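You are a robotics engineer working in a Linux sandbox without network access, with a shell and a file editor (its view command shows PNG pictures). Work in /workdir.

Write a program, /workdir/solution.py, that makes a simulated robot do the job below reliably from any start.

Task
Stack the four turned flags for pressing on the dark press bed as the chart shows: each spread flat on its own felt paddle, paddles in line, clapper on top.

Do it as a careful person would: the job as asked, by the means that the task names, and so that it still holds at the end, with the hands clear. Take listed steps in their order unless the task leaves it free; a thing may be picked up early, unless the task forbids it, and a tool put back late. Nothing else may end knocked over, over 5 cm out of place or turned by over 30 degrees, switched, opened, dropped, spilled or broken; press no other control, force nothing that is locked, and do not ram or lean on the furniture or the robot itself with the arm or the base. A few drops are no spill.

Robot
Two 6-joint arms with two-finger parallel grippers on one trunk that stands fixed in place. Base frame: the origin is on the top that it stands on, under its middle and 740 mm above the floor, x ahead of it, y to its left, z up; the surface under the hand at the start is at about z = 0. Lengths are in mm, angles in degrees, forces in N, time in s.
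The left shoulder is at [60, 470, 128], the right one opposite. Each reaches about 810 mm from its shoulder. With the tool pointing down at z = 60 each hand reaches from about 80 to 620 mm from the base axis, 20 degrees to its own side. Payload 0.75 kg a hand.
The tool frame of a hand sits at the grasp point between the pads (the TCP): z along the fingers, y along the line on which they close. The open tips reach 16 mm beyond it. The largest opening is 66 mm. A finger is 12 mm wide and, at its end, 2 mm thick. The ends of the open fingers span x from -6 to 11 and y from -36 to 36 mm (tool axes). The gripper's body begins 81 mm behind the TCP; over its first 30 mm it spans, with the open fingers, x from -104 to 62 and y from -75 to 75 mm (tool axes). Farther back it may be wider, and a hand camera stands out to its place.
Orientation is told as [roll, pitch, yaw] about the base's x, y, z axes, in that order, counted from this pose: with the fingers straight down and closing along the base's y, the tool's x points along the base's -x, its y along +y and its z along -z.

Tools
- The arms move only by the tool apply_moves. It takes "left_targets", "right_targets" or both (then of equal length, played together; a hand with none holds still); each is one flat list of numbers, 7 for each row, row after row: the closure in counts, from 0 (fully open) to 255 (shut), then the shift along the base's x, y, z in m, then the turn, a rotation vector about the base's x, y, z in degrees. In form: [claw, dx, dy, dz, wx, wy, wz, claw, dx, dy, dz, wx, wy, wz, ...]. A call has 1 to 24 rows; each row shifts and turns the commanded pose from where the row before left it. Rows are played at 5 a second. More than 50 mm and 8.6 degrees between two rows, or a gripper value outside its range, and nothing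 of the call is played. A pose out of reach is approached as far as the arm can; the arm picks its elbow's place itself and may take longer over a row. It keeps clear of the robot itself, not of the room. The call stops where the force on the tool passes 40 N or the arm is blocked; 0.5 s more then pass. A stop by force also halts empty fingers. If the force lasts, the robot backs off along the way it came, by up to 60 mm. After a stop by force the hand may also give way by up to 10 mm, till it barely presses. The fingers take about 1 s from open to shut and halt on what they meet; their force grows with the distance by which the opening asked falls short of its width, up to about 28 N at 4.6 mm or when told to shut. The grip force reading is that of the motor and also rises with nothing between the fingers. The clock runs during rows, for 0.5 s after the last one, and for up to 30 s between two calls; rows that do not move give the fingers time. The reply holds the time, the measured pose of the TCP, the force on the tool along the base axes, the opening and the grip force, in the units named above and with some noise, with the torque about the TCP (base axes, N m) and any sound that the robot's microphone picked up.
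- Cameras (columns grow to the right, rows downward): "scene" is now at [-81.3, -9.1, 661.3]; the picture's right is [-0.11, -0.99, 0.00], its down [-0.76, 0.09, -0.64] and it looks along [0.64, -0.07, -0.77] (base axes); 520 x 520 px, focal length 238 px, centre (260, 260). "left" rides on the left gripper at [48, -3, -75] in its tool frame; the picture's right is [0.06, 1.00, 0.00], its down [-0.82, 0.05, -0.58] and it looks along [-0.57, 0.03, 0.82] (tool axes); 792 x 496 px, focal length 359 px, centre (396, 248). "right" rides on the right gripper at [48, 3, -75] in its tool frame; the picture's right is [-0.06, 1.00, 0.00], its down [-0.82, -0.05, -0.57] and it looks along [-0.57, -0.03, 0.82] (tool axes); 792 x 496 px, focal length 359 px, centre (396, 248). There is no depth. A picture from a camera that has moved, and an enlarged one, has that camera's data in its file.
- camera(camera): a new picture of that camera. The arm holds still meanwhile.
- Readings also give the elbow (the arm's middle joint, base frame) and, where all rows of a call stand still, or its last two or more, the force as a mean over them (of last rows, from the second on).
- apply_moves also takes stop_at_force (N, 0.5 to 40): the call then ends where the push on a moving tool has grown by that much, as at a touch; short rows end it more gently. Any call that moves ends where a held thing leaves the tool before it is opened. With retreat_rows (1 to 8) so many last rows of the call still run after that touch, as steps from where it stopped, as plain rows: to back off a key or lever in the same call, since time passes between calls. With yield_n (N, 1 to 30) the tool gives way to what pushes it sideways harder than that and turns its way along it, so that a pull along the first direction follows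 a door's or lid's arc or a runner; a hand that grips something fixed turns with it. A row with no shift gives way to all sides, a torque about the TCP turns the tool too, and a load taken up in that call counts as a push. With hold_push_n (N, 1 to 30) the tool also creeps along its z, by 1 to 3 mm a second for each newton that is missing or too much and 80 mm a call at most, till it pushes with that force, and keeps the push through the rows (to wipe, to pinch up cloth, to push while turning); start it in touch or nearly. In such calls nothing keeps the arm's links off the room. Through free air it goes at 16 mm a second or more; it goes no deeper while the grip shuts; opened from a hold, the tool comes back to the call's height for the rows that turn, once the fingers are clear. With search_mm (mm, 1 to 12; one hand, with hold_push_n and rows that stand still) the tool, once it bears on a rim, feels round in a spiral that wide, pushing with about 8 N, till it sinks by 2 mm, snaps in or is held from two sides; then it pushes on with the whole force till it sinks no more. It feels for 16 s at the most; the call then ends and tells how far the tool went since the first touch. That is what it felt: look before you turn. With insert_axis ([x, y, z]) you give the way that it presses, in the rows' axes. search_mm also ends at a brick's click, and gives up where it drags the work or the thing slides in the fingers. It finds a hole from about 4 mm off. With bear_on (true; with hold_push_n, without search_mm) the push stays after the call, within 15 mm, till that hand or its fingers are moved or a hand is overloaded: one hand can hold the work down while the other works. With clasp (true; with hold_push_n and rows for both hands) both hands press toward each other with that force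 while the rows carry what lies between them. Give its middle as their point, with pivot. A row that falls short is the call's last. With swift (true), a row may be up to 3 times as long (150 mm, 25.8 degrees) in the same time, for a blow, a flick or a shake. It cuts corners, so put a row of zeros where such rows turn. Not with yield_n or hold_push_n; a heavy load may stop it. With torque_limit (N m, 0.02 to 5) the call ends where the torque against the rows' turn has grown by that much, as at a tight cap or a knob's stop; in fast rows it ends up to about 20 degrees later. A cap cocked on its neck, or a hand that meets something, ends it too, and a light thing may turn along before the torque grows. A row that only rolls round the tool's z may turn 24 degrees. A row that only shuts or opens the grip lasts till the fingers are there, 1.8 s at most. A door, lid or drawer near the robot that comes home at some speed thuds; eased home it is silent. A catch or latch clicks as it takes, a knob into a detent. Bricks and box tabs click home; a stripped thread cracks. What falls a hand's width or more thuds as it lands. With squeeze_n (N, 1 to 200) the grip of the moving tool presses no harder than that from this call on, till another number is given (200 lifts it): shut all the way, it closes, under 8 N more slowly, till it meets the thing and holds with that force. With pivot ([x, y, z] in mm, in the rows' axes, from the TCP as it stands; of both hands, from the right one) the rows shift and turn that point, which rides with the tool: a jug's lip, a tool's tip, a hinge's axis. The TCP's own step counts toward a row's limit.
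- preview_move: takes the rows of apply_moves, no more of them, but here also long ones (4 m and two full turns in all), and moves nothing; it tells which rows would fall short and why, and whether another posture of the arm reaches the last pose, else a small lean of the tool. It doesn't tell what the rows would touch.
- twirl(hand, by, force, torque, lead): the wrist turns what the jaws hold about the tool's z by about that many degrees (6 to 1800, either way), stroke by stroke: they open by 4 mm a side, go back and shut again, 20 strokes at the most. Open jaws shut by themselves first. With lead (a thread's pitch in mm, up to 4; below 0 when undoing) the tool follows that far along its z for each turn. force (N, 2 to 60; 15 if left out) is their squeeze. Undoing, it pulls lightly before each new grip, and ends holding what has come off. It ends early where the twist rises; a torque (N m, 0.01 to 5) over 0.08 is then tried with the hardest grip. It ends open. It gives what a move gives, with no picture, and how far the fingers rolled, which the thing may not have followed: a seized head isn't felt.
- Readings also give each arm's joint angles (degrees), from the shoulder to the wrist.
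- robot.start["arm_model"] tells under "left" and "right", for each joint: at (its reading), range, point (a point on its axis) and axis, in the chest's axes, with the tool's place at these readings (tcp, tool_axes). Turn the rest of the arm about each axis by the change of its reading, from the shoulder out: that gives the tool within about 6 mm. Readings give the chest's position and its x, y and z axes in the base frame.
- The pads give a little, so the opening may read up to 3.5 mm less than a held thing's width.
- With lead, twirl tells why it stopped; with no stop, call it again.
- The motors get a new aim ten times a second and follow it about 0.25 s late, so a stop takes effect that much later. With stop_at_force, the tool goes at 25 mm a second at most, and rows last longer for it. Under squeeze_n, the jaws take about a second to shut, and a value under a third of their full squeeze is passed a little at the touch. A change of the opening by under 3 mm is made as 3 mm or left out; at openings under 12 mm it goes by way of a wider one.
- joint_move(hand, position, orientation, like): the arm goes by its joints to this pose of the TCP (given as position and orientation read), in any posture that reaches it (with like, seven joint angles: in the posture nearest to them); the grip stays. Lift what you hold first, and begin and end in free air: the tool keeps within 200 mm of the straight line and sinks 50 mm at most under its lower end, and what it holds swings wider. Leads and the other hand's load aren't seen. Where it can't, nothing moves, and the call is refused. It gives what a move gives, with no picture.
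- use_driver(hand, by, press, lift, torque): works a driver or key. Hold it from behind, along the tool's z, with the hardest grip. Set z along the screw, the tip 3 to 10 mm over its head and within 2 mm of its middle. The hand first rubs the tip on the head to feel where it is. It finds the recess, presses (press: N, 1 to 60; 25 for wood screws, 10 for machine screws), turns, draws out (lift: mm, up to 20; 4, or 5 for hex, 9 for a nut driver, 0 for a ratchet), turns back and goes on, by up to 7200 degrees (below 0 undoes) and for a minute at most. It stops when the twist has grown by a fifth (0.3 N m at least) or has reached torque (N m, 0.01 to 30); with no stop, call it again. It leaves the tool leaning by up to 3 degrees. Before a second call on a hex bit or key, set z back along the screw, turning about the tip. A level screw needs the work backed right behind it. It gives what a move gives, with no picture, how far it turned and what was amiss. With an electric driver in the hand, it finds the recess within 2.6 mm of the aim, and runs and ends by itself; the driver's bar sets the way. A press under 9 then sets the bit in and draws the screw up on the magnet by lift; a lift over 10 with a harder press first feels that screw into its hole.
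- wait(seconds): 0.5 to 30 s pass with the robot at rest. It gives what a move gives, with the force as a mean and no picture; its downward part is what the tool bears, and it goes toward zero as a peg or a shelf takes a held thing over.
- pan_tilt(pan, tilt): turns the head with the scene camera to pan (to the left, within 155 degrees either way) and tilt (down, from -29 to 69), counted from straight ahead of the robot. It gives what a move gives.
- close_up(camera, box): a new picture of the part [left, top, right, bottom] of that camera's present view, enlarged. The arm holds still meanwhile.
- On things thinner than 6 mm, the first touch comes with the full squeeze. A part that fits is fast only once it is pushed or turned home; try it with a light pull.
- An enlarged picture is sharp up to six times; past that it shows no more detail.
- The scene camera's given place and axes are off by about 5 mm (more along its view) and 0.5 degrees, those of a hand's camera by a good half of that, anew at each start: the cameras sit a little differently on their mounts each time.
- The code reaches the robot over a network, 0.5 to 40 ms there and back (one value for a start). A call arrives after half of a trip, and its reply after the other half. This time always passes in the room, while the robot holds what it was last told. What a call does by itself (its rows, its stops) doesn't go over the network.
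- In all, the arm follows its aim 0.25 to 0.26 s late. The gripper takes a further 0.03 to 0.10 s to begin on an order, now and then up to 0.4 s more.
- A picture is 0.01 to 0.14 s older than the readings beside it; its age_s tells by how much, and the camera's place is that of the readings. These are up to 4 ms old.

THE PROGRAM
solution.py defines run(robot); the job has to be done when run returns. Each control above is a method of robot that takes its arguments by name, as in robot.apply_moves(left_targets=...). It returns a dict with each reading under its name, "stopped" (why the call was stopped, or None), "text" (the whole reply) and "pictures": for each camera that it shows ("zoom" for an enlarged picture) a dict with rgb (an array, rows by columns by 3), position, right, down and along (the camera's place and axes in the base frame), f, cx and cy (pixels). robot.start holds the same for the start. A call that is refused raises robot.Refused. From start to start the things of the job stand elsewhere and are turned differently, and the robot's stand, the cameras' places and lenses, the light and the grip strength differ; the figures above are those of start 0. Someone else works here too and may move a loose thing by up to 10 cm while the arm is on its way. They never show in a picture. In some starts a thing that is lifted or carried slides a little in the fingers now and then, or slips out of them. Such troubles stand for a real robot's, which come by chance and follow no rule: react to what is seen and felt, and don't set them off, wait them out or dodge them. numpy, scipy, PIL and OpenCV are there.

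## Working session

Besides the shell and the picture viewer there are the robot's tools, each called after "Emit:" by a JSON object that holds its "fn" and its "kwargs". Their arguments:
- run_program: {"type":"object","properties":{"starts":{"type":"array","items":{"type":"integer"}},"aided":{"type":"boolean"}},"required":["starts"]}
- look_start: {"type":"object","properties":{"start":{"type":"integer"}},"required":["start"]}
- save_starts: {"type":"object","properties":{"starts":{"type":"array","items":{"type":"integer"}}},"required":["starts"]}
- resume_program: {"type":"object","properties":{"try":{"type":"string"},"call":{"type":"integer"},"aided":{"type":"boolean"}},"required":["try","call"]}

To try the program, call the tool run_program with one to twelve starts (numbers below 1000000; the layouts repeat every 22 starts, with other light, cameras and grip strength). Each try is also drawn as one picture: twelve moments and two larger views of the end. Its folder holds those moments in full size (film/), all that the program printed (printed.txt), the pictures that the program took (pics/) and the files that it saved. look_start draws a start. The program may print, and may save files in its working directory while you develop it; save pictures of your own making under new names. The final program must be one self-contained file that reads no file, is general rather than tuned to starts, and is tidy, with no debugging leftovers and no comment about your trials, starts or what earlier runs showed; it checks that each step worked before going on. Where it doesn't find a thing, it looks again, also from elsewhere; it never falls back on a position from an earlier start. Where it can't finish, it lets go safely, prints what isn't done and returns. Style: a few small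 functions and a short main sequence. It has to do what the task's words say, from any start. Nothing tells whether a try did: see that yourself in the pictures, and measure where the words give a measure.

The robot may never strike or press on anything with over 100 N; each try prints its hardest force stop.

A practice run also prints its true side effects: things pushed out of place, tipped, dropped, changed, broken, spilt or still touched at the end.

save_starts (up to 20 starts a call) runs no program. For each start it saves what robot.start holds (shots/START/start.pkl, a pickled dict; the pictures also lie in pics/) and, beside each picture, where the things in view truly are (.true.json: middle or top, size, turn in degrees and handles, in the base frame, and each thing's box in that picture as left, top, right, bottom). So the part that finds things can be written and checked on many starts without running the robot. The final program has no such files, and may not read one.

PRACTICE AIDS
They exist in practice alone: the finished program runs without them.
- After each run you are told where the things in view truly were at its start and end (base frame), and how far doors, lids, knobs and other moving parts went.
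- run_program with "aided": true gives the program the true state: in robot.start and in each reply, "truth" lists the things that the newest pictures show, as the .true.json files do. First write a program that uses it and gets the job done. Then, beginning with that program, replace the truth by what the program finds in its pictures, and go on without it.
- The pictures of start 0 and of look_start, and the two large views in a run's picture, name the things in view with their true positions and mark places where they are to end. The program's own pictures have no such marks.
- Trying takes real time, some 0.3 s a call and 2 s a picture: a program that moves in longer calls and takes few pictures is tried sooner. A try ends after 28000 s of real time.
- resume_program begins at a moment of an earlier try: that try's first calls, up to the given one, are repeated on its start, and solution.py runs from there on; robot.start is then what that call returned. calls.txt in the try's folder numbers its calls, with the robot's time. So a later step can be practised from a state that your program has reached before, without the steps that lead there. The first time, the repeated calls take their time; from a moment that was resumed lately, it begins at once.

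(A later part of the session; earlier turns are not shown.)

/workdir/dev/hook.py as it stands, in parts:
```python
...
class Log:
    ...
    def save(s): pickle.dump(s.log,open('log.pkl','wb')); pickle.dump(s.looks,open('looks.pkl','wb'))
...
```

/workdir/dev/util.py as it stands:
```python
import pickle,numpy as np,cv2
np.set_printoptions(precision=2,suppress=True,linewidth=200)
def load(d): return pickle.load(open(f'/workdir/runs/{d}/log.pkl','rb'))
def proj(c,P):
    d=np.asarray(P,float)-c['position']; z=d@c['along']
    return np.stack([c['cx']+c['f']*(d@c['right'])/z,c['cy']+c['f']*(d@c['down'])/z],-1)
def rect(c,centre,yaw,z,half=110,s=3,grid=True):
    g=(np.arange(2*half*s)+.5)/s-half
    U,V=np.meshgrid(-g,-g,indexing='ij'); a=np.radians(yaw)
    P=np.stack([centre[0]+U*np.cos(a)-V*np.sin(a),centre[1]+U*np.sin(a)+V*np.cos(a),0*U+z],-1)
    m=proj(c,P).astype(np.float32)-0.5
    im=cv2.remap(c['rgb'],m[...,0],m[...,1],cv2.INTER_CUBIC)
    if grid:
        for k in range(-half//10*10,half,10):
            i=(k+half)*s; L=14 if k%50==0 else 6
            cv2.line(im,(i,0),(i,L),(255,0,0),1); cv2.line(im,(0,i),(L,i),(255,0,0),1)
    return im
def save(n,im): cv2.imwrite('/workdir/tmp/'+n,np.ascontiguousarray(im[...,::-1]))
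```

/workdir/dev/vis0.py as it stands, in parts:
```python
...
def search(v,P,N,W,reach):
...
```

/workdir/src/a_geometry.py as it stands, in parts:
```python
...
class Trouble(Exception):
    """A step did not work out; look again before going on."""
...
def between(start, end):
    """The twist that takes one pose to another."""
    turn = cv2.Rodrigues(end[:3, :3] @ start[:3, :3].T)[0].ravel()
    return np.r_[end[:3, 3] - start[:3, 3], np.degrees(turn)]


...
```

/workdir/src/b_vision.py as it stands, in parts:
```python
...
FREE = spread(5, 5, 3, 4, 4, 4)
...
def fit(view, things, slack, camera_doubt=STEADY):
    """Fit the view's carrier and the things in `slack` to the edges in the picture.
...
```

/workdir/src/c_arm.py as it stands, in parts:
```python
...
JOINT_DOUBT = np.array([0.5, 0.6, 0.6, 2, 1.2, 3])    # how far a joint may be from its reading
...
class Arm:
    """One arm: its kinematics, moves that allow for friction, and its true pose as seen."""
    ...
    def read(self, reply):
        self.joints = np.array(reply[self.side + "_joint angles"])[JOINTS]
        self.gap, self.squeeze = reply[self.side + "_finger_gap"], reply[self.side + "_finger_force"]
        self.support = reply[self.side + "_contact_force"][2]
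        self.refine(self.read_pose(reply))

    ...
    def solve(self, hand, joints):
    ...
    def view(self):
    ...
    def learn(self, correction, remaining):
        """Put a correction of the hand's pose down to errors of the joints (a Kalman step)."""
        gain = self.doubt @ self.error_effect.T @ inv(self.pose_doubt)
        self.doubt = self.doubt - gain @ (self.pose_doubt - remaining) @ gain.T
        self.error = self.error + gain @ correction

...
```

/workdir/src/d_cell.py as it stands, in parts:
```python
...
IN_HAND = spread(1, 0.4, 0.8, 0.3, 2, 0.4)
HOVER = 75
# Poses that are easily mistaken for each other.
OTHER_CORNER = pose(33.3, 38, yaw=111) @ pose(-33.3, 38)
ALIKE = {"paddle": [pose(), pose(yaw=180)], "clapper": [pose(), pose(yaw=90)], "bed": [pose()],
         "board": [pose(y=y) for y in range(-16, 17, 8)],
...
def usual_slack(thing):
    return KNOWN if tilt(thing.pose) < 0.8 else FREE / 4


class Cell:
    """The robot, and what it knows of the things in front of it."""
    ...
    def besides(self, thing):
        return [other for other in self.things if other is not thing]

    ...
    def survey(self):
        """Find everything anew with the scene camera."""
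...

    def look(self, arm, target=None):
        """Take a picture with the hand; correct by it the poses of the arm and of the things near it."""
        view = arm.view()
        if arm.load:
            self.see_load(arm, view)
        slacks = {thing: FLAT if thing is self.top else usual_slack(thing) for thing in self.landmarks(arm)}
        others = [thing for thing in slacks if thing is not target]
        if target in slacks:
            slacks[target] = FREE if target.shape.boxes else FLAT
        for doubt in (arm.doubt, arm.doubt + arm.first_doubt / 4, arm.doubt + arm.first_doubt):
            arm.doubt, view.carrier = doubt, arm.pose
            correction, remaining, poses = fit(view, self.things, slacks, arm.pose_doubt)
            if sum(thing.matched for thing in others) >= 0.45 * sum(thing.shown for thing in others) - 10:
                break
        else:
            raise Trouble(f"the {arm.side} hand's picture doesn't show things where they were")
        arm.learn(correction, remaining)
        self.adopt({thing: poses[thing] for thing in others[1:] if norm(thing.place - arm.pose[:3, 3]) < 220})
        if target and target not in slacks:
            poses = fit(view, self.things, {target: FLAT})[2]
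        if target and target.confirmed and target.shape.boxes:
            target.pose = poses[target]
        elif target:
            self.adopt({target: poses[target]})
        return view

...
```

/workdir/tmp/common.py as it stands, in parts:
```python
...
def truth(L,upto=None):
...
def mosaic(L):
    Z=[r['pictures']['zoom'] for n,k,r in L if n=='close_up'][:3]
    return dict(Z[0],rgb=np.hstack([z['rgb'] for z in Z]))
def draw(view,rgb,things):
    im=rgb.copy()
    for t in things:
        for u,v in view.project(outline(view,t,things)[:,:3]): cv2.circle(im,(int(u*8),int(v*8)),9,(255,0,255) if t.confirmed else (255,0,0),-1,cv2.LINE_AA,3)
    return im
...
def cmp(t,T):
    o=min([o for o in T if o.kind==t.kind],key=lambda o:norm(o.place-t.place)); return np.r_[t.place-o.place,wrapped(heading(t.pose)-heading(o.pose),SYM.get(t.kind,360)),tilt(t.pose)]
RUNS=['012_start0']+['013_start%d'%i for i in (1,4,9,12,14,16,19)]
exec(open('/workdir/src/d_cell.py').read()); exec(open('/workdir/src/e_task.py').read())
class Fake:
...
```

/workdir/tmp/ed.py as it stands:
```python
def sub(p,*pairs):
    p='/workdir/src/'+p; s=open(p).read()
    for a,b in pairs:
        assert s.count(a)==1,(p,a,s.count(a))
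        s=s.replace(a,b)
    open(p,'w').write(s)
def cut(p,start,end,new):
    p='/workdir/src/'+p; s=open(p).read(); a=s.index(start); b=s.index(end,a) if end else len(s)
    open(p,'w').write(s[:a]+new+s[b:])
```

Emit:
{"fn": "run_program", "kwargs": {"starts": [5,13,6,8,10,11,15,17], "aided": true}}

```text
start 5: the program ran to its end; ended at 425 s after 339 calls; force stops 0; side effects: none; picture: runs/037_start5/film.png
truly, at the start (base frame, mm): felt paddle middle [283.0, -87.0, 19.0], turned -111.0 degrees; felt paddle middle [286.0, 65.0, 19.0], turned -90.0 degrees; felt paddle middle [287.0, 195.0, 19.0], turned -90.0 degrees; felt paddle middle [287.0, 325.0, 19.0], turned -90.0 degrees; turned deer flag middle [394.0, -505.0, 1.0], its own corners [[420.0, -543.0, 1.0], [420.0, -467.0, 1.0], [320.0, -505.0, 1.0], [320.0, -505.0, 1.0]], 100% lying open; turned holly flag middle [267.0, -396.0, 1.0], its own corners [[291.0, -435.0, 1.0], [294.0, -360.0, 1.0], [193.0, -393.0, 0.0], [193.0, -393.0, 0.0]], 100% lying open; turned star flag middle [395.0, -394.0, 1.0], its own corners [[422.0, -432.0, 1.0], [420.0, -356.0, 1.0], [322.0, -394.0, 0.0], [322.0, -394.0, 0.0]], 100% lying open; turned forest flag middle [259.0, -521.0, 1.0], its own corners [[272.0, -565.0, 1.0], [295.0, -493.0, 1.0], [189.0, -500.0, 0.0], [189.0, -500.0, 0.0]], 100% lying open; wooden clapper middle [451.0, 56.0, 40.0], turned -101.0 degrees; dark press bed middle [311.0, -313.0, 23.0], turned -87.0 degrees
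truly, at the end (base frame, mm): felt paddle middle [305.0, -283.0, 41.0], turned -91.0 degrees; felt paddle middle [308.0, -283.0, 55.0], turned -91.0 degrees; felt paddle middle [308.0, -284.0, 68.0], turned -92.0 degrees; felt paddle middle [310.0, -283.0, 83.0], turned -92.0 degrees; wooden clapper middle [327.0, -283.0, 117.0], turned 88.0 degrees; dark press bed middle [315.0, -274.0, 23.0], turned -90.0 degrees
The stack is complete.

start 13: the program ran to its end; ended at 443 s after 342 calls; force stops 0; side effects: none; picture: runs/037_start13/film.png
truly, at the start (base frame, mm): felt paddle middle [290.0, -62.0, 19.0], turned -90.0 degrees; felt paddle middle [291.0, 68.0, 19.0], turned -90.0 degrees; felt paddle middle [321.0, 221.0, 19.0], turned 94.0 degrees; felt paddle middle [251.0, 384.0, 19.0], turned -108.0 degrees; turned deer flag middle [394.0, -505.0, 1.0], its own corners [[420.0, -543.0, 1.0], [420.0, -467.0, 1.0], [320.0, -505.0, 1.0], [320.0, -505.0, 1.0]], 100% lying open; turned holly flag middle [267.0, -396.0, 1.0], its own corners [[291.0, -435.0, 1.0], [294.0, -360.0, 1.0], [194.0, -393.0, 0.0], [194.0, -393.0, 0.0]], 100% lying open; turned star flag middle [395.0, -394.0, 1.0], its own corners [[422.0, -432.0, 1.0], [421.0, -356.0, 1.0], [322.0, -394.0, 0.0], [322.0, -394.0, 0.0]], 100% lying open; turned forest flag middle [259.0, -521.0, 1.0], its own corners [[272.0, -564.0, 1.0], [296.0, -493.0, 1.0], [189.0, -499.0, 0.0], [189.0, -499.0, 0.0]], 100% lying open; wooden clapper middle [452.0, 55.0, 40.0], turned -161.0 degrees; dark press bed middle [364.0, -302.0, 23.0], turned 177.0 degrees
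truly, at the end (base frame, mm): felt paddle middle [352.0, -268.0, 42.0], turned -90.0 degrees; felt paddle middle [353.0, -268.0, 55.0], turned -90.0 degrees; felt paddle middle [353.0, -267.0, 68.0], turned -90.0 degrees; felt paddle middle [351.0, -267.0, 81.0], turned -90.0 degrees; wooden clapper middle [370.0, -268.0, 116.0], turned 91.0 degrees; dark press bed middle [359.0, -269.0, 23.0], turned 180.0 degrees
The stack is complete.

start 6: the program ran to its end; ended at 141 s after 44 calls; force stops 0; side effects: none; picture: runs/037_start6/film.png
truly, at the start (base frame, mm): felt paddle middle [276.0, -53.0, 19.0], turned -90.0 degrees; felt paddle middle [277.0, 77.0, 19.0], turned -90.0 degrees; felt paddle middle [251.0, 212.0, 19.0], turned -99.0 degrees; felt paddle middle [283.0, 382.0, 19.0], turned -10.0 degrees; turned deer flag middle [394.0, -505.0, 1.0], its own corners [[420.0, -543.0, 1.0], [420.0, -467.0, 1.0], [320.0, -505.0, 1.0], [320.0, -505.0, 1.0]], 100% lying open; turned holly flag middle [267.0, -396.0, 1.0], its own corners [[291.0, -435.0, 1.0], [294.0, -360.0, 1.0], [194.0, -393.0, 0.0], [194.0, -393.0, 0.0]], 100% lying open; turned star flag middle [395.0, -394.0, 1.0], its own corners [[422.0, -432.0, 1.0], [421.0, -356.0, 1.0], [322.0, -394.0, 0.0], [322.0, -394.0, 0.0]], 100% lying open; turned forest flag middle [259.0, -521.0, 1.0], its own corners [[272.0, -564.0, 1.0], [296.0, -493.0, 1.0], [189.0, -499.0, 0.0], [189.0, -499.0, 0.0]], 100% lying open; wooden clapper middle [441.0, 12.0, 40.0], turned 0.0 degrees; dark press bed middle [321.0, -282.0, 24.0], turned 159.0 degrees; blue project board middle [337.0, 42.0, 6.0], turned -90.0 degrees; pressing chart middle [624.0, 35.0, 133.0], turned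 -91.0 degrees
truly, at the end (base frame, mm): felt paddle middle [276.0, -53.0, 19.0], turned -90.0 degrees; felt paddle middle [277.0, 77.0, 19.0], turned -90.0 degrees; felt paddle middle [251.0, 212.0, 19.0], turned -99.0 degrees; felt paddle middle [283.0, 382.0, 19.0], turned -10.0 degrees; turned deer flag middle [394.0, -505.0, 1.0], its own corners [[420.0, -543.0, 1.0], [420.0, -467.0, 1.0], [320.0, -505.0, 1.0], [320.0, -505.0, 1.0]], 100% lying open; turned holly flag middle [267.0, -396.0, 1.0], its own corners [[291.0, -435.0, 1.0], [294.0, -360.0, 1.0], [194.0, -393.0, 0.0], [194.0, -393.0, 0.0]], 100% lying open; turned star flag middle [395.0, -394.0, 1.0], its own corners [[422.0, -432.0, 1.0], [421.0, -356.0, 1.0], [322.0, -394.0, 0.0], [322.0, -394.0, 0.0]], 100% lying open; turned forest flag middle [259.0, -521.0, 1.0], its own corners [[272.0, -564.0, 1.0], [296.0, -493.0, 1.0], [189.0, -499.0, 0.0], [189.0, -499.0, 0.0]], 100% lying open; wooden clapper middle [441.0, 12.0, 40.0], turned 0.0 degrees; dark press bed middle [321.0, -282.0, 24.0], turned 159.0 degrees
Looking again: the right hand's picture doesn't show things where they were
Looking again: the right hand's picture doesn't show things where they were
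Looking again: the right hand's picture doesn't show things where they were
Looking again: the right hand's picture doesn't show things where they were
Looking again: the right hand's picture doesn't show things where they were
Not stacked: paddle, deer, paddle, holly, paddle, star, paddle, forest, clapper

start 8: the program ran to its end; ended at 431 s after 337 calls; force stops 0; side effects: none; picture: runs/037_start8/film.png
truly, at the start (base frame, mm): felt paddle middle [283.0, -28.0, 19.0], turned -91.0 degrees; felt paddle middle [285.0, 102.0, 19.0], turned -91.0 degrees; felt paddle middle [285.0, 256.0, 19.0], turned 100.0 degrees; felt paddle middle [217.0, 442.0, 19.0], turned 166.0 degrees; turned deer flag middle [394.0, -505.0, 1.0], its own corners [[420.0, -543.0, 1.0], [420.0, -467.0, 1.0], [320.0, -505.0, 1.0], [320.0, -505.0, 1.0]], 100% lying open; turned holly flag middle [267.0, -396.0, 1.0], its own corners [[291.0, -435.0, 1.0], [294.0, -360.0, 1.0], [193.0, -393.0, 0.0], [193.0, -393.0, 0.0]], 100% lying open; turned star flag middle [395.0, -394.0, 1.0], its own corners [[422.0, -432.0, 1.0], [420.0, -356.0, 1.0], [322.0, -394.0, 0.0], [322.0, -394.0, 0.0]], 100% lying open; turned forest flag middle [259.0, -521.0, 1.0], its own corners [[272.0, -565.0, 1.0], [295.0, -493.0, 1.0], [189.0, -500.0, 0.0], [189.0, -500.0, 0.0]], 100% lying open; wooden clapper middle [449.0, 34.0, 40.0], turned -1.0 degrees; dark press bed middle [325.0, -221.0, 24.0], turned -11.0 degrees; blue project board middle [345.0, 66.0, 6.0], turned -91.0 degrees; pressing chart middle [625.0, 50.0, 133.0], turned -90.0 degrees
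truly, at the end (base frame, mm): felt paddle middle [317.0, -220.0, 43.0], turned -101.0 degrees; felt paddle middle [317.0, -221.0, 56.0], turned -101.0 degrees; felt paddle middle [315.0, -220.0, 69.0], turned -101.0 degrees; felt paddle middle [314.0, -219.0, 82.0], turned -101.0 degrees; wooden clapper middle [333.0, -220.0, 117.0], turned 80.0 degrees; dark press bed middle [325.0, -222.0, 24.0], turned -11.0 degrees
Looking again: the paddle has slipped in the fingers
While putting back: the paddle has slipped in the fingers
The stack is complete.

start 10: the program ran to its end; ended at 466 s after 387 calls; force stops 0; side effects: none; picture: runs/037_start10/film.png
truly, at the start (base frame, mm): felt paddle middle [284.0, -30.0, 19.0], turned -90.0 degrees; felt paddle middle [285.0, 100.0, 19.0], turned -90.0 degrees; felt paddle middle [286.0, 230.0, 19.0], turned -90.0 degrees; felt paddle middle [308.0, 439.0, 19.0], turned 73.0 degrees; turned deer flag middle [394.0, -505.0, 1.0], its own corners [[420.0, -543.0, 1.0], [420.0, -467.0, 1.0], [320.0, -505.0, 1.0], [320.0, -505.0, 1.0]], 100% lying open; turned holly flag middle [267.0, -396.0, 1.0], its own corners [[291.0, -435.0, 1.0], [294.0, -360.0, 1.0], [193.0, -393.0, 0.0], [193.0, -393.0, 0.0]], 100% lying open; turned star flag middle [395.0, -394.0, 1.0], its own corners [[422.0, -432.0, 1.0], [420.0, -356.0, 1.0], [322.0, -394.0, 0.0], [322.0, -394.0, 0.0]], 100% lying open; turned forest flag middle [259.0, -521.0, 1.0], its own corners [[272.0, -565.0, 1.0], [295.0, -493.0, 1.0], [189.0, -500.0, 0.0], [189.0, -500.0, 0.0]], 100% lying open; wooden clapper middle [442.0, 153.0, 40.0], turned 171.0 degrees; dark press bed middle [357.0, -235.0, 24.0], turned -106.0 degrees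; blue project board middle [345.0, 64.0, 6.0], turned -90.0 degrees; pressing chart middle [624.0, 53.0, 133.0], turned -91.0 degrees
truly, at the end (base frame, mm): felt paddle middle [351.0, -233.0, 43.0], turned -106.0 degrees; felt paddle middle [348.0, -231.0, 56.0], turned -105.0 degrees; felt paddle middle [350.0, -230.0, 69.0], turned -104.0 degrees; felt paddle middle [352.0, -226.0, 83.0], turned -103.0 degrees; wooden clapper middle [369.0, -231.0, 117.0], turned 76.0 degrees; dark press bed middle [357.0, -235.0, 24.0], turned -106.0 degrees
The stack is complete.

start 11: the program ran to its end; ended at 388 s after 326 calls; force stops 0; side effects: none; picture: runs/037_start11/film.png
truly, at the start (base frame, mm): felt paddle middle [282.0, -35.0, 19.0], turned -90.0 degrees; felt paddle middle [281.0, 95.0, 19.0], turned -90.0 degrees; felt paddle middle [280.0, 225.0, 19.0], turned -90.0 degrees; felt paddle middle [266.0, 403.0, 19.0], turned 99.0 degrees; turned deer flag middle [394.0, -505.0, 1.0], its own corners [[420.0, -543.0, 1.0], [420.0, -467.0, 1.0], [320.0, -505.0, 1.0], [320.0, -505.0, 1.0]], 100% lying open; turned holly flag middle [267.0, -396.0, 1.0], its own corners [[291.0, -435.0, 1.0], [294.0, -360.0, 1.0], [193.0, -393.0, 0.0], [193.0, -393.0, 0.0]], 100% lying open; turned star flag middle [395.0, -394.0, 1.0], its own corners [[422.0, -432.0, 1.0], [420.0, -356.0, 1.0], [322.0, -394.0, 0.0], [322.0, -394.0, 0.0]], 100% lying open; turned forest flag middle [259.0, -521.0, 1.0], its own corners [[272.0, -565.0, 1.0], [295.0, -493.0, 1.0], [189.0, -500.0, 0.0], [189.0, -500.0, 0.0]], 100% lying open; wooden clapper middle [444.0, 132.0, 40.0], turned -2.0 degrees; dark press bed middle [319.0, -247.0, 24.0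], turned -101.0 degrees; blue project board middle [341.0, 60.0, 6.0], turned -90.0 degrees; pressing chart middle [625.0, 95.0, 133.0], turned -92.0 degrees
truly, at the end (base frame, mm): felt paddle middle [312.0, -245.0, 43.0], turned -101.0 degrees; felt paddle middle [313.0, -246.0, 56.0], turned -101.0 degrees; felt paddle middle [312.0, -245.0, 69.0], turned -101.0 degrees; felt paddle middle [312.0, -244.0, 82.0], turned -101.0 degrees; wooden clapper middle [331.0, -249.0, 117.0], turned -100.0 degrees; dark press bed middle [319.0, -247.0, 24.0], turned -101.0 degrees
The stack is complete.

start 15: the program ran to its end; ended at 139 s after 43 calls; force stops 0; side effects: none; picture: runs/037_start15/film.png
truly, at the start (base frame, mm): felt paddle middle [236.0, -48.0, 19.0], turned -87.0 degrees; felt paddle middle [271.0, 86.0, 19.0], turned -92.0 degrees; felt paddle middle [276.0, 216.0, 19.0], turned -92.0 degrees; felt paddle middle [293.0, 376.0, 19.0], turned 39.0 degrees; turned deer flag middle [394.0, -505.0, 1.0], its own corners [[420.0, -543.0, 1.0], [420.0, -467.0, 1.0], [320.0, -505.0, 1.0], [320.0, -505.0, 1.0]], 100% lying open; turned holly flag middle [267.0, -396.0, 1.0], its own corners [[291.0, -435.0, 1.0], [294.0, -360.0, 1.0], [193.0, -393.0, 0.0], [193.0, -393.0, 0.0]], 100% lying open; turned star flag middle [395.0, -394.0, 1.0], its own corners [[422.0, -432.0, 1.0], [420.0, -356.0, 1.0], [322.0, -394.0, 0.0], [322.0, -394.0, 0.0]], 100% lying open; turned forest flag middle [259.0, -521.0, 1.0], its own corners [[272.0, -565.0, 1.0], [295.0, -493.0, 1.0], [189.0, -500.0, 0.0], [189.0, -500.0, 0.0]], 100% lying open; wooden clapper middle [434.0, 15.0, 40.0], turned -2.0 degrees; dark press bed middle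 [311.0, -268.0, 24.0], turned -69.0 degrees
truly, at the end (base frame, mm): felt paddle middle [236.0, -48.0, 19.0], turned -87.0 degrees; felt paddle middle [271.0, 86.0, 19.0], turned -92.0 degrees; felt paddle middle [276.0, 216.0, 19.0], turned -92.0 degrees; felt paddle middle [293.0, 376.0, 19.0], turned 39.0 degrees; turned deer flag middle [394.0, -505.0, 1.0], its own corners [[420.0, -543.0, 1.0], [420.0, -467.0, 1.0], [320.0, -505.0, 1.0], [320.0, -505.0, 1.0]], 100% lying open; turned holly flag middle [267.0, -396.0, 1.0], its own corners [[291.0, -435.0, 1.0], [294.0, -360.0, 1.0], [193.0, -393.0, 0.0], [193.0, -393.0, 0.0]], 100% lying open; turned star flag middle [395.0, -394.0, 1.0], its own corners [[422.0, -432.0, 1.0], [420.0, -356.0, 1.0], [322.0, -394.0, 0.0], [322.0, -394.0, 0.0]], 100% lying open; turned forest flag middle [259.0, -521.0, 1.0], its own corners [[272.0, -565.0, 1.0], [295.0, -493.0, 1.0], [189.0, -500.0, 0.0], [189.0, -500.0, 0.0]], 100% lying open; wooden clapper middle [434.0, 15.0, 40.0], turned -2.0 degrees; dark press bed middle [311.0, -268.0, 24.0], turned -69.0 degrees
Looking again: the right hand's picture doesn't show things where they were
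Looking again: the right hand's picture doesn't show things where they were
Looking again: the right hand's picture doesn't show things where they were
Looking again: the right hand's picture doesn't show things where they were
Looking again: the right hand's picture doesn't show things where they were
Not stacked: paddle, deer, paddle, holly, paddle, star, paddle, forest, clapper

start 17: the program ran to its end; ended at 512 s after 403 calls; force stops 0; side effects: none; picture: runs/037_start17/film.png
truly, at the start (base frame, mm): felt paddle middle [255.0, 9.0, 19.0], turned -94.0 degrees; felt paddle middle [264.0, 139.0, 19.0], turned -94.0 degrees; felt paddle middle [272.0, 268.0, 19.0], turned -94.0 degrees; felt paddle middle [282.0, 449.0, 19.0], turned 153.0 degrees; turned deer flag middle [394.0, -505.0, 1.0], its own corners [[420.0, -543.0, 1.0], [420.0, -467.0, 1.0], [320.0, -505.0, 1.0], [320.0, -505.0, 1.0]], 100% lying open; turned holly flag middle [267.0, -396.0, 1.0], its own corners [[291.0, -435.0, 1.0], [294.0, -360.0, 1.0], [194.0, -393.0, 0.0], [194.0, -393.0, 0.0]], 100% lying open; turned star flag middle [395.0, -394.0, 1.0], its own corners [[422.0, -432.0, 1.0], [421.0, -356.0, 1.0], [322.0, -394.0, 0.0], [322.0, -394.0, 0.0]], 100% lying open; turned forest flag middle [259.0, -521.0, 1.0], its own corners [[272.0, -564.0, 1.0], [296.0, -493.0, 1.0], [189.0, -499.0, 0.0], [189.0, -499.0, 0.0]], 100% lying open; wooden clapper middle [424.0, 62.0, 40.0], turned -4.0 degrees; dark press bed middle [334.0, -222.0, 24.0], turned -166.0 degrees
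truly, at the end (base frame, mm): felt paddle middle [326.0, -224.0, 43.0], turned -76.0 degrees; felt paddle middle [325.0, -223.0, 56.0], turned -75.0 degrees; felt paddle middle [351.0, -319.0, 42.0], turned -88.0 degrees; felt paddle middle [368.0, -409.0, 7.0], turned -88.0 degrees; turned star flag middle [398.0, -326.0, 38.0], its own corners [[420.0, -357.0, 14.0], [427.0, -294.0, 55.0], [328.0, -325.0, 48.0], [328.0, -325.0, 48.0]], 99% lying open; turned forest flag middle [409.0, -412.0, 14.0], its own corners [[437.0, -444.0, 14.0], [428.0, -371.0, 13.0], [340.0, -427.0, 14.0], [340.0, -427.0, 14.0]], 100% lying open; wooden clapper middle [346.0, -215.0, 90.0], turned -75.0 degrees; dark press bed middle [334.0, -222.0, 24.0], turned -166.0 degrees
Looking again: the right arm fell short of [ 332. -215.  158.]
The stack is complete.
```

```bash
cd /workdir && head -8 runs/037_start6/dev.txt | cut -c1-420; head -8 runs/037_start15/dev.txt | cut -c1-420; python3 - <<'E'
exec(open('/workdir/tmp/common.py').read())
ims=[]
for r in ('037_start6','037_start15'):
    L=load(r); i=[i for i,(n,k,_) in enumerate(L) if n=='camera' and k['camera']=='right'][0]; print(r,i)
    m=mosaic(L)['rgb']; ims.append(np.hstack([cv2.resize(m,(990,330),interpolation=cv2.INTER_AREA),cv2.resize(L[i][2]['pictures']['right']['rgb'],(527,330),interpolation=cv2.INTER_AREA)]))
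save('a.png',np.vstack(ims))
E
```

```text
2 t5     move l (340 450 290|0 t0.0) n2 [ 0.1 -0.9 -6.5  0.3  0.7  0.1] F [1. 1. 4.]
3 t6     move r (340 -450 290|0 t0.0) n1 [ 1.9 -0.5 -3.8 -0.2  0.7 -0.1] F [0. 1. 4.]
8 t7 survey stack 0 boa(341 45 -0|-1 t0.0) bed(324 -280 12|-22 t0.0) pad(300 -50 12|-0 t0.0) pad(301 80 12|-1 t0.0) pad(276 213 12|-9 t0.0) pad(294 404 12|79 t0.0) cla(447 13 12|90 t0.0) dee(388 -503 0|-0 t0.0) hol(263 -393 -0|-3 t0.0) for(255 -516 -0|-18 t0.0)
9 t25     move r (280 -391 111|68 t0.0) n1 [-1.7  1.1 -2.5 -0.1  0.5  0.4] F [1. 0. 6.]
10 t25   xx look the right hand's picture doesn't show things where they were
10 t25   xx locate the right hand's picture doesn't show things where they were
10 t25   xx shift_bed the right hand's picture doesn't show things where they were
11 t28     move r (280 -394 174|68 t0.5) n1 [ 1.4 -1.2 -0.2 -0.3  0.3 -0.4] F [ 1. -1. -5.]
1 t1     move l (340 450 290|0 t0.0) n1 [-0.7 -1.6 -7.8 -0.   1.4 -0.2] F [7. 0. 4.]
2 t2     move r (340 -450 290|0 t0.0) n1 [ 1.8 -1.3 -3.2 -0.1  0.5 -0.1] F [-6.  0. -6.]
7 t4 survey stack 0 boa(331 48 -0|-3 t0.0) bed(313 -268 12|20 t0.0) pad(299 216 12|-3 t0.0) pad(292 85 12|-3 t0.0) pad(256 -47 12|3 t0.0) pad(287 392 12|128 t0.0) cla(436 13 12|87 t0.0) dee(383 -506 -0|-0 t0.0) hol(259 -396 -0|-3 t0.0) sta(387 -396 -0|-0 t0.0) for(250 -519 -0|-18 t0.0)
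8 t25     move r (355 -380 111|110 t0.0) n1 [-1.7  1.  -1.8 -0.1  0.2  0. ] F [ 2. -0.  4.]
9 t25   xx look the right hand's picture doesn't show things where they were
9 t25   xx locate the right hand's picture doesn't show things where they were
9 t25   xx shift_bed the right hand's picture doesn't show things where they were
10 t27     move r (358 -383 173|110 t0.2) n1 [ 1.1 -2.1 -0.8  0.1 -0.1 -0.2] F [-1.  1. -5.]
037_start6 10
037_start15 9
```

View /workdir/tmp/a.png

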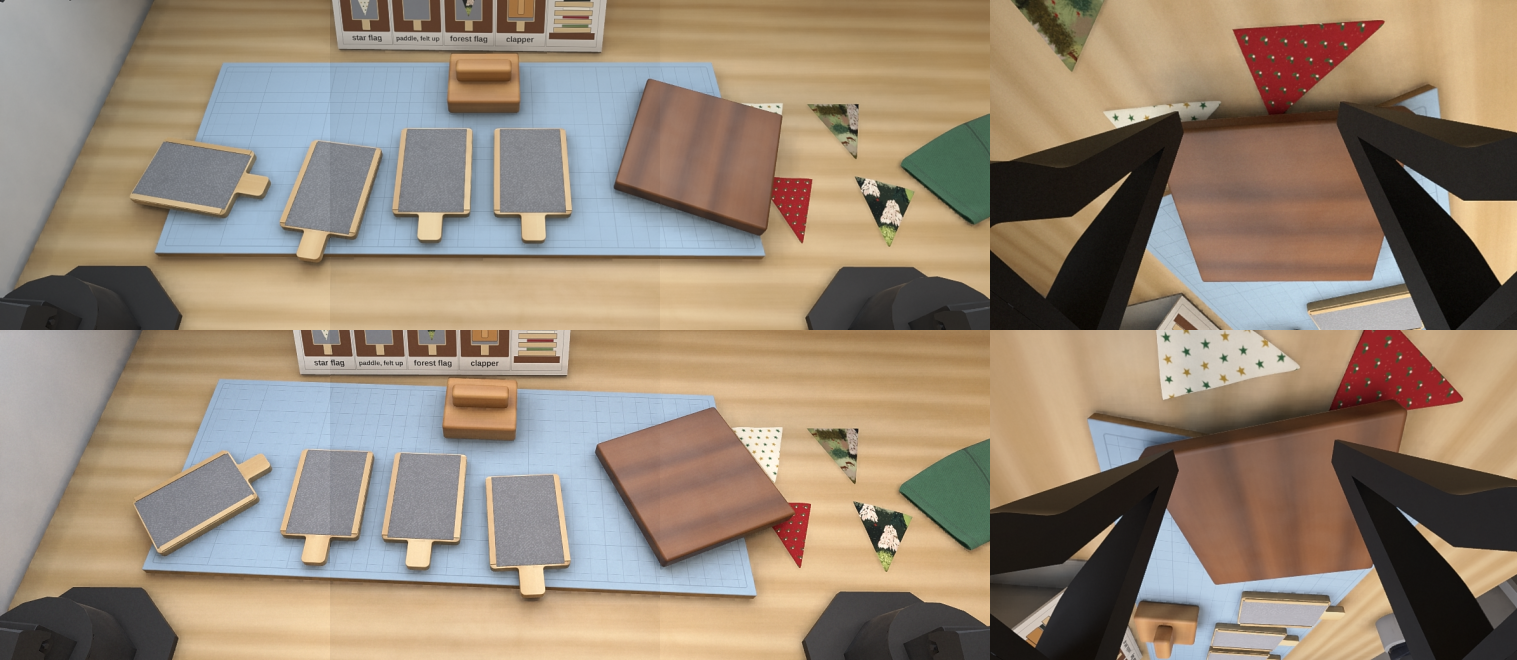

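```bash
cd /workdir && cat > tmp/r1.py <<'E'
exec(open('/workdir/tmp/common.py').read())
ims=[]
for r in sys.argv[1:]:
    L=load(r); i=[i for i,(n,k,_) in enumerate(L) if n=='camera' and k['camera']=='right'][0]
    F=Fake(L); c=Cell(F); c.survey(); T=truth(L,i+1)
    print([ (t.kind,cmp(t,T)) for t in c.things])
    arm=c.right; arm.read(L[i-1][2]); F.pic=L[i][2]; view=arm.view(); P=F.pic['pictures']['right']
    print('tip',arm.tip_errors)
    ims.append(draw(view,P['rgb'],c.things))
    slacks={t: usual_slack(t) for t in c.things}; slacks[c.bed]=FREE
    for k in (0,.25,1):
        arm.doubt=arm.first_doubt*(1+k); view.carrier=arm.pose
        cor,rem,poses=fit(view,c.things,slacks,arm.pose_doubt); print(cor,[(t.kind[:3],t.matched,t.shown) for t in c.things])
    ims.append(draw(view,P['rgb'],c.things))
save('a.png',np.vstack([np.hstack(ims[i:i+2]) for i in range(0,len(ims),2)]))
E
python3 tmp/r1.py 037_start6 037_start15 | sed 's/np.int64//g;s/array//g'
```

```text
[('board', ([ 3.8,  2.5, -0. , -0.5,  0. ])), ('bed', ([ 3.4,  2.5, -0. , -0.6,  0. ])), ('paddle', ([ 5.7,  2.7, -0. , -0.4,  0. ])), ('paddle', ([ 5.8,  2.7, -0. , -0.6,  0. ])), ('paddle', ([ 7.2,  3.6, -0. ,  0. ,  0. ])), ('paddle', ([ 7.7,  4.7, -0. , -0.7,  0. ])), ('clapper', ([ 5.8,  1.2, -0. , -0.4,  0. ])), ('deer', ([ 1.8,  2.4,  0. , -0.2,  0. ])), ('holly', ([ 3.7,  2.9, -0. , -0.2,  0. ])), ('forest', ([ 2.5,  2.4, -0. , -0.8,  0. ]))]
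tip [([-5.3,  1.5, -1.3]), ([ 20.9,  -1. , -54.3])]
[ 10.1 -17.8   3.9   3.9   0.8   2.2] [('boa', (4), (73)), ('bed', (113), (119)), ('pad', (31), (114)), ('pad', (44), (129)), ('pad', (0), (24)), ('pad', (0), (0)), ('cla', (0), (42)), ('dee', (11), (23)), ('hol', (41), (63)), ('for', (0), (0))]
[ 11.1 -18.6   2.5   4.1   0.9   2.3] [('boa', (7), (76)), ('bed', (115), (119)), ('pad', (31), (115)), ('pad', (44), (124)), ('pad', (0), (25)), ('pad', (0), (0)), ('cla', (0), (42)), ('dee', (12), (23)), ('hol', (45), (63)), ('for', (0), (0))]
[ 24.9 -26.8   3.2   7.5   5.    4.9] [('boa', (13), (150)), ('bed', (107), (119)), ('pad', (0), (72)), ('pad', (10), (146)), ('pad', (0), (123)), ('pad', (0), (1)), ('cla', (0), (42)), ('dee', (11), (19)), ('hol', (22), (63)), ('for', (0), (0))]
[('board', ([ 1.2, -0.8, -0. , -0.7,  0. ])), ('bed', ([ 2.1,  0.4, -0. , -0.6,  0. ])), ('paddle', ([ 4.8,  0.3, -0. , -0.7,  0. ])), ('paddle', ([ 3.5, -0.1, -0. , -0.8,  0. ])), ('paddle', ([ 1.9,  0.5, -0. , -0.2,  0. ])), ('paddle', ([ 5.3,  1.7, -0. , -1. ,  0. ])), ('clapper', ([ 2. , -2.1, -0. , -0.6,  0. ])), ('deer', ([-3.4, -0.9, -0. , -0.3,  0. ])), ('holly', ([-0.1, -0.1, -0. , -0.6,  0. ])), ('star', ([-1.3, -1.8, -0. , -0.1,  0. ])), ('forest', ([-2.3,  0.2, -0. , -1.2,  0. ]))]
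tip [([-1.1,  0.1,  1. ]), ([-1. ,  0.2,  0.7])]
[-7.  13.3  5.9  0.2  0.5  1.6] [('boa', (16), (84)), ('bed', (111), (120)), ('pad', (0), (0)), ('pad', (0), (22)), ('pad', (22), (179)), ('pad', (0), (0)), ('cla', (2), (29)), ('dee', (0), (0)), ('hol', (7), (43)), ('sta', (10), (42)), ('for', (0), (0))]
[-7.8 14.   6.7 -0.   0.1  1.6] [('boa', (13), (82)), ('bed', (111), (120)), ('pad', (0), (0)), ('pad', (0), (21)), ('pad', (18), (176)), ('pad', (0), (0)), ('cla', (2), (29)), ('dee', (0), (0)), ('hol', (7), (42)), ('sta', (10), (42)), ('for', (0), (0))]
[-6.7  9.   8.1  0.6  0.6 -1.8] [('boa', (37), (72)), ('bed', (111), (120)), ('pad', (0), (0)), ('pad', (0), (36)), ('pad', (3), (180)), ('pad', (0), (0)), ('cla', (0), (34)), ('dee', (0), (0)), ('hol', (14), (44)), ('sta', (11), (43)), ('for', (0), (0))]
```

View /workdir/tmp/a.png

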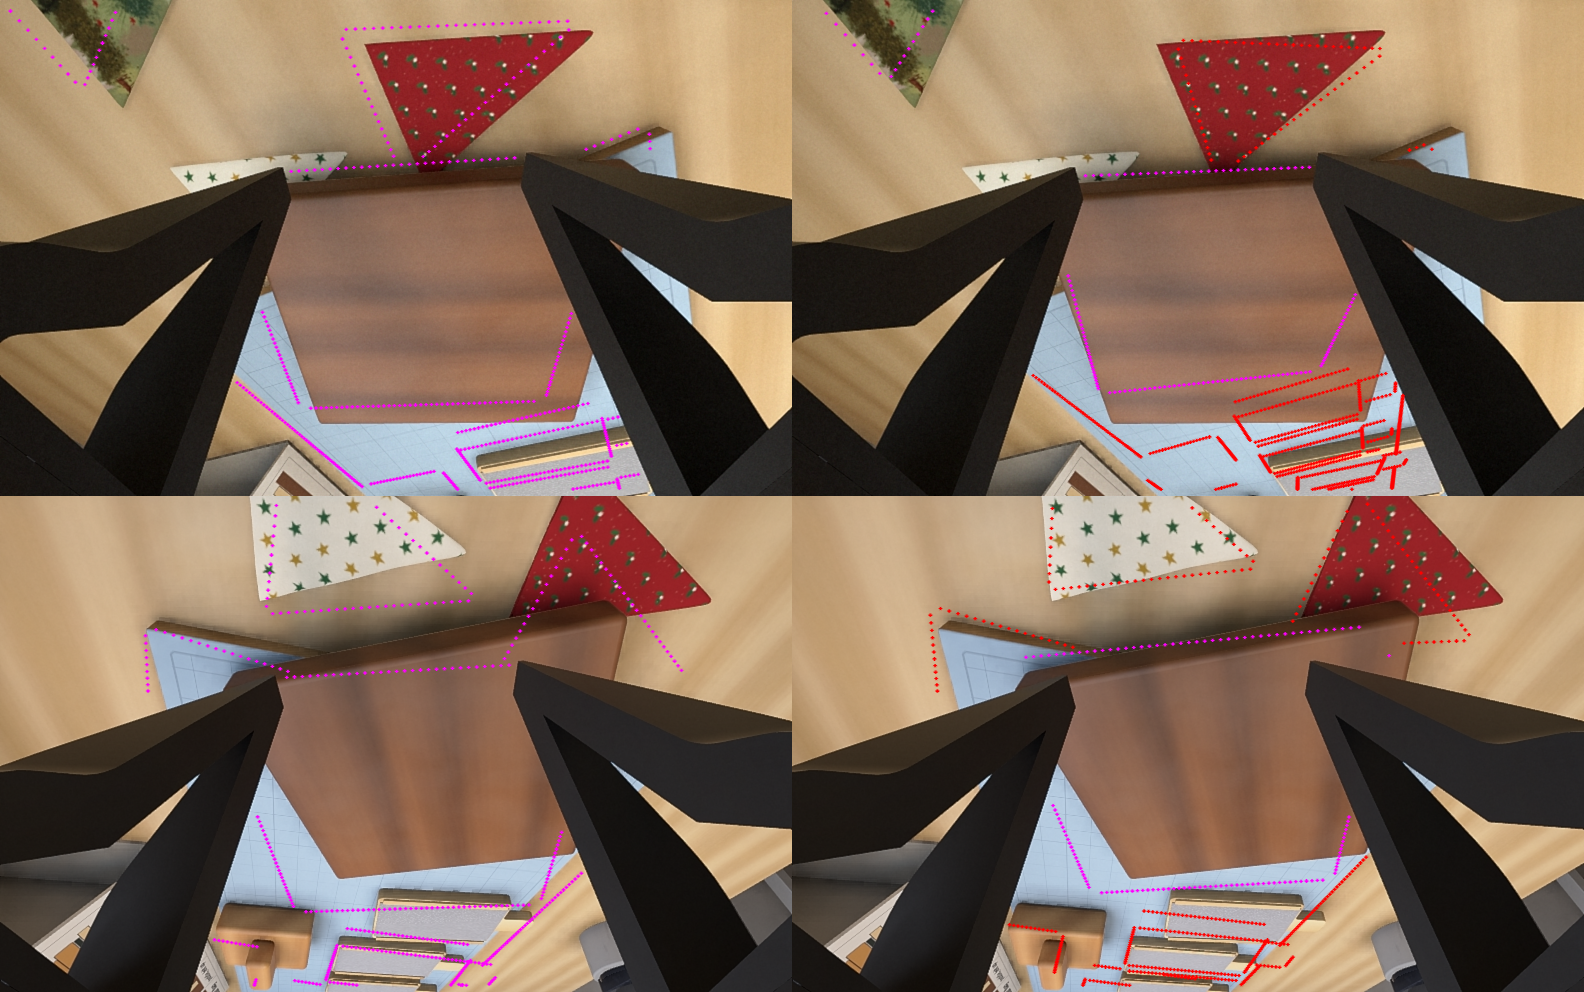

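```bash
cd /workdir && python3 - <<'E'
import re,glob,numpy as np
first=[];rest=[]
for f in sorted(glob.glob('runs/03[2457]*/dev.txt')):
    seen=set()
    for l in open(f):
        m=re.search(r'look (\w) \[(.*?)\] (\d+)/(\d+)',l)
        if m:
            s=int(m[3])/max(int(m[4]),1)
            if m[1] not in seen: first.append(round(s,2)); seen.add(m[1]); 
            else:
                rest.append(s)
                if s<.62: print(f[5:16],l[:130].rstrip())
print(sorted(first)); print(np.percentile(rest,[0,1,5,25,50]),len(rest))
E
cat > tmp/r2.py <<'E'
exec(open('/workdir/tmp/common.py').read())
for r in sys.argv[1:]:
    L=load(r); i=[i for i,(n,k,_) in enumerate(L) if n=='camera' and k['camera']=='right'][0]
    F=Fake(L); c=Cell(F); c.survey()
    arm=c.right; arm.read(L[i-1][2]); F.pic=L[i][2]; view=arm.view()
    slacks={t: usual_slack(t) for t in c.things}; slacks[c.bed]=FREE; O=c.besides(c.bed); out=[]; t0=time.time()
    for g in product((0,-1,1),repeat=3):
        arm.error=np.zeros(12); arm.error[3:6]=np.array(g)*JOINT_DOUBT[3:]*1.3; arm.doubt=arm.first_doubt; view.carrier=arm.pose
        cor,rem,poses=fit(view,c.things,slacks,arm.pose_doubt); arm.learn(cor,rem)
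        out.append((sum(t.matched for t in O)/sum(t.shown for t in O),g,arm.error))
    print(r,time.time()-t0,[round(float(o[0]),2) for o in out]); print(max(out,key=lambda o:o[0]))
E
python3 tmp/r2.py 037_start6 037_start15
```

```text
032_start18 43 t62   look r [-0.5  3.  -2.  -0.2  0.   0. ] 50/104 deer 62/62 (400 -502 112|-0 t0.0) err[15 2 6|-2] T 0.66
034_start0/ 37 t59   look r [ 0.1 -0.1 -0.3 -0.   0.1  0. ] 56/95 paddle 21/21 (307 -273 50|16 t0.4) err[-7 5 2|-0] T1
035_start16 12 t21   look r [-1.1  1.3  0.8 -0.1  0.1 -0. ] 502/894 bed 92/108 (378 -301 11|14 t1.5) err[6 -5 -0|-0] T1
035_start5/ 37 t118   look r [ 3.4  2.6  6.4 -0.8 -0.6  0.1] 476/956 bed 85/125 (314 -307 14|6 t5.6) err[3 6 3|3] T1
[0.47, 0.54, 0.69, 0.74, 0.75, 0.78, 0.78, 0.78, 0.78, 0.81, 0.82, 0.83, 0.88, 0.89, 0.9, 0.9, 0.91, 0.92, 0.92, 0.92, 0.92, 0.92, 0.92, 0.93, 0.93, 0.94, 0.94, 0.95, 0.95, 0.95, 0.96, 0.96, 0.96, 0.96, 0.96, 0.96, 0.97, 0.97, 0.97, 0.99, 1.0]
[0.48076923 0.65842089 0.76286965 0.85909091 0.89884393] 1325
037_start6 5.657657861709595 [0.28, 0.29, 0.28, 0.28, 0.26, 0.27, 0.28, 0.22, 0.27, 0.96, 0.96, 0.97, 0.27, 0.96, 0.29, 0.96, 0.96, 0.96, 0.09, 0.22, 0.06, 0.15, 0.09, 0.28, 0.21, 0.21, 0.29]
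(np.float64(0.9671361502347418), (-1, 0, 1), array([ 0.3,  0.3, -0.2, -4.2,  0.6,  3.9,  2.9,  9.4,  2.2, -0.3,  0.1, -0. ]))
037_start15 5.238853216171265 [0.14, 0.15, 0.16, 0.12, 0.14, 0.22, 0.13, 0.16, 0.17, 0.27, 0.31, 0.14, 0.16, 0.12, 0.22, 0.24, 0.25, 0.27, 0.24, 0.21, 0.61, 0.2, 0.11, 0.63, 0.27, 0.29, 0.27]
(np.float64(0.6324237560192616), (1, -1, 1), array([ -0.7,   0.3,   0.2,   6.4,   0.2,   4.5,   5.4, -11.4,   3.3,   0.4,   0.4,  -0. ]))
```

```bash
cd /workdir && cat > tmp/je.py <<'E'
exec(open('/workdir/tmp/common.py').read())
import pickle
out={}
for d in sorted(glob.glob('/workdir/runs/03[2457]*')):
    r=d.split('/')[-1]; L=load(r); K=pickle.load(open(d+'/looks.pkl','rb'))
    for side in('right','left'):
        arm=Arm(Fake(L),side); A=[];b=[]
        for k in K:
            if k['side']!=side: continue
            j=max(i for i in range(k['call']) if side+'_position' in L[i][2]); arm.read(L[j][2])
            w=np.array([1,1,1,5,5,5])[:,None]
            A.append(arm.error_effect*w); b.append(between(arm.pose,k['carrier'])*w[:,0])
        if len(A)>5:
            A=np.vstack(A); b=np.concatenate(b); e=np.linalg.solve(A.T@A/9+inv(arm.first_doubt*4),A.T@b/9); out[r[4:],side]=e
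E=np.array(list(out.values())); print(len(E),E.std(0),E.mean(0),abs(E).max(0),sep='\n'); print(E[:,3:6].T)
E
python3 tmp/je.py
```

```text
32
[0.6 0.4 0.7 2.2 1.1 2.3 7.2 6.  2.2 0.3 0.5 0.3]
[ 0.   0.1 -0.   0.3 -0.5 -0.4 -1.8 -1.4  2.  -0.2  0.1  0. ]
[ 1.3  0.9  2.9  5.5  3.1  4.2 24.6 20.6  7.5  1.   2.   1.3]
[[ 0.9  4.1  1.8  0.9  3.3  1.2 -2.3 -0.7  1.7 -1.1  1.4 -2.8  0.2  2.1  0.1 -5.5 -0.8 -0.3  0.6  3.5  3.6 -0.7 -3.5 -3.   1.3  1.4  0.6  1.9  1.5 -2.9  2.3 -0.5]
 [ 1.9 -3.1 -0.1 -2.   0.1 -0.   0.1 -0.   0.7 -1.9  0.  -0.   1.7 -1.1 -0.8 -2.7  1.2 -1.4 -0.8 -1.2 -1.2 -1.5 -0.8 -0.2 -0.7  1.   1.  -0.3  0.3 -0.7 -0.9 -1.1]
 [ 2.5 -1.4  2.6 -3.2  2.  -0.4 -1.4  1.4  1.7 -2.  -2.9  0.1  3.1  1.3 -1.2 -4.2 -2.   0.2 -0.1 -1.5  1.5 -1.2  1.1 -4.2 -2.9  2.8 -3.8  1.   1.7 -2.2  3.7 -3.7]]
```

```bash
cd /workdir && python3 - <<'E'
exec(open('tmp/ed.py').read())
sub('d_cell.py',
('''        for doubt in (arm.doubt, arm.doubt + arm.first_doubt / 4, arm.doubt + arm.first_doubt):
            arm.doubt, view.carrier = doubt, arm.pose
            correction, remaining, poses = fit(view, self.things, slacks, arm.pose_doubt)
            if sum(thing.matched for thing in others) >= 0.45 * sum(thing.shown for thing in others) - 10:
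                break
        else:
            raise Trouble(f"the {arm.side} hand's picture doesn't show things where they were")
        arm.learn(correction, remaining)
''','''        poses = self.align(arm, view, slacks, others)
'''),
('''    def look(self, arm, target=None):
''','''    def align(self, arm, view, slacks, landmarks):
        """Correct the arm's pose by a view; if that fits badly, try with more doubt and with the wrist bent."""
        error, doubt, shares = arm.error, arm.doubt, {}

        def attempt(more_doubt, *bend):
            arm.error, arm.doubt = error + np.pad(bend, (3, 6)), doubt + more_doubt * arm.first_doubt
            view.carrier = arm.pose
            correction, remaining, poses = fit(view, self.things, slacks, arm.pose_doubt)
            arm.learn(correction, remaining)
            matched, shown = np.sum([(thing.matched, thing.shown) for thing in landmarks], 0)
            return matched / max(shown, 80) if any(bend) else (matched + 18) / (shown + 18), poses

        for guess in WRIST_GUESSES:
            shares[guess], poses = attempt(*guess)
            if shares[guess] > (0.8 if any(guess[1:]) or not error.any() else 0.48):
                return poses
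        share, poses = attempt(*max(shares, key=shares.get))
        if share < 0.55:
            arm.error, arm.doubt = error, doubt
            raise Trouble(f"the {arm.side} hand's picture doesn't show things where they were")
        return poses

    def look(self, arm, target=None):
'''),
('''HOVER = 75
''','''HOVER = 75
# Where to begin a fit of the hand's pose: added doubt, and errors of the three wrist joints.
WRIST_GUESSES = [(0, 0, 0, 0), (0.25, 0, 0, 0), *sorted(product([0.5], (0, -3, 3, -6, 6), (0, -2, 2), (0, -3, 3)), key=norm)]
'''))
E
cat > tmp/r3.py <<'E'
exec(open('/workdir/tmp/common.py').read())
ims=[]
for r in sys.argv[1:]:
    L=load(r); i=[i for i,(n,k,_) in enumerate(L) if n=='camera' and k['camera']=='right'][0]
    F=Fake(L); c=Cell(F); c.survey()
    arm=c.right; arm.read(L[i-1][2]); F.pic=L[i][2]; t0=time.time()
    try: view=c.look(arm,c.bed); ims.append(draw(view,F.pic['pictures']['right']['rgb'],c.things))
    except Trouble as e: print(e)
    print(r,round(time.time()-t0,1),arm.error,[(t.kind[:3],int(t.matched),int(t.shown)) for t in c.things])
save('a.png',np.hstack(ims))
E
python3 tmp/r3.py 037_start6 037_start15
```

```text
037_start6 1.4 [ 0.2  0.2 -0.2 -4.2  0.5  3.7  2.4  9.8  2.2 -0.3  0.1 -0.1] [('boa', 56, 56), ('bed', 115, 119), ('pad', 66, 68), ('pad', 0, 0), ('pad', 0, 0), ('pad', 0, 0), ('cla', 0, 0), ('dee', 24, 26), ('hol', 59, 62), ('for', 0, 0)]
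037_start15 5.2 [ -0.8   0.1   0.2   6.5  -0.3   4.4   2.  -13.2   3.5   0.4   0.3  -0. ] [('boa', 110, 110), ('bed', 111, 120), ('pad', 22, 23), ('pad', 116, 158), ('pad', 156, 180), ('pad', 0, 0), ('cla', 77, 84), ('dee', 0, 0), ('hol', 38, 40), ('sta', 44, 44), ('for', 0, 0)]
```

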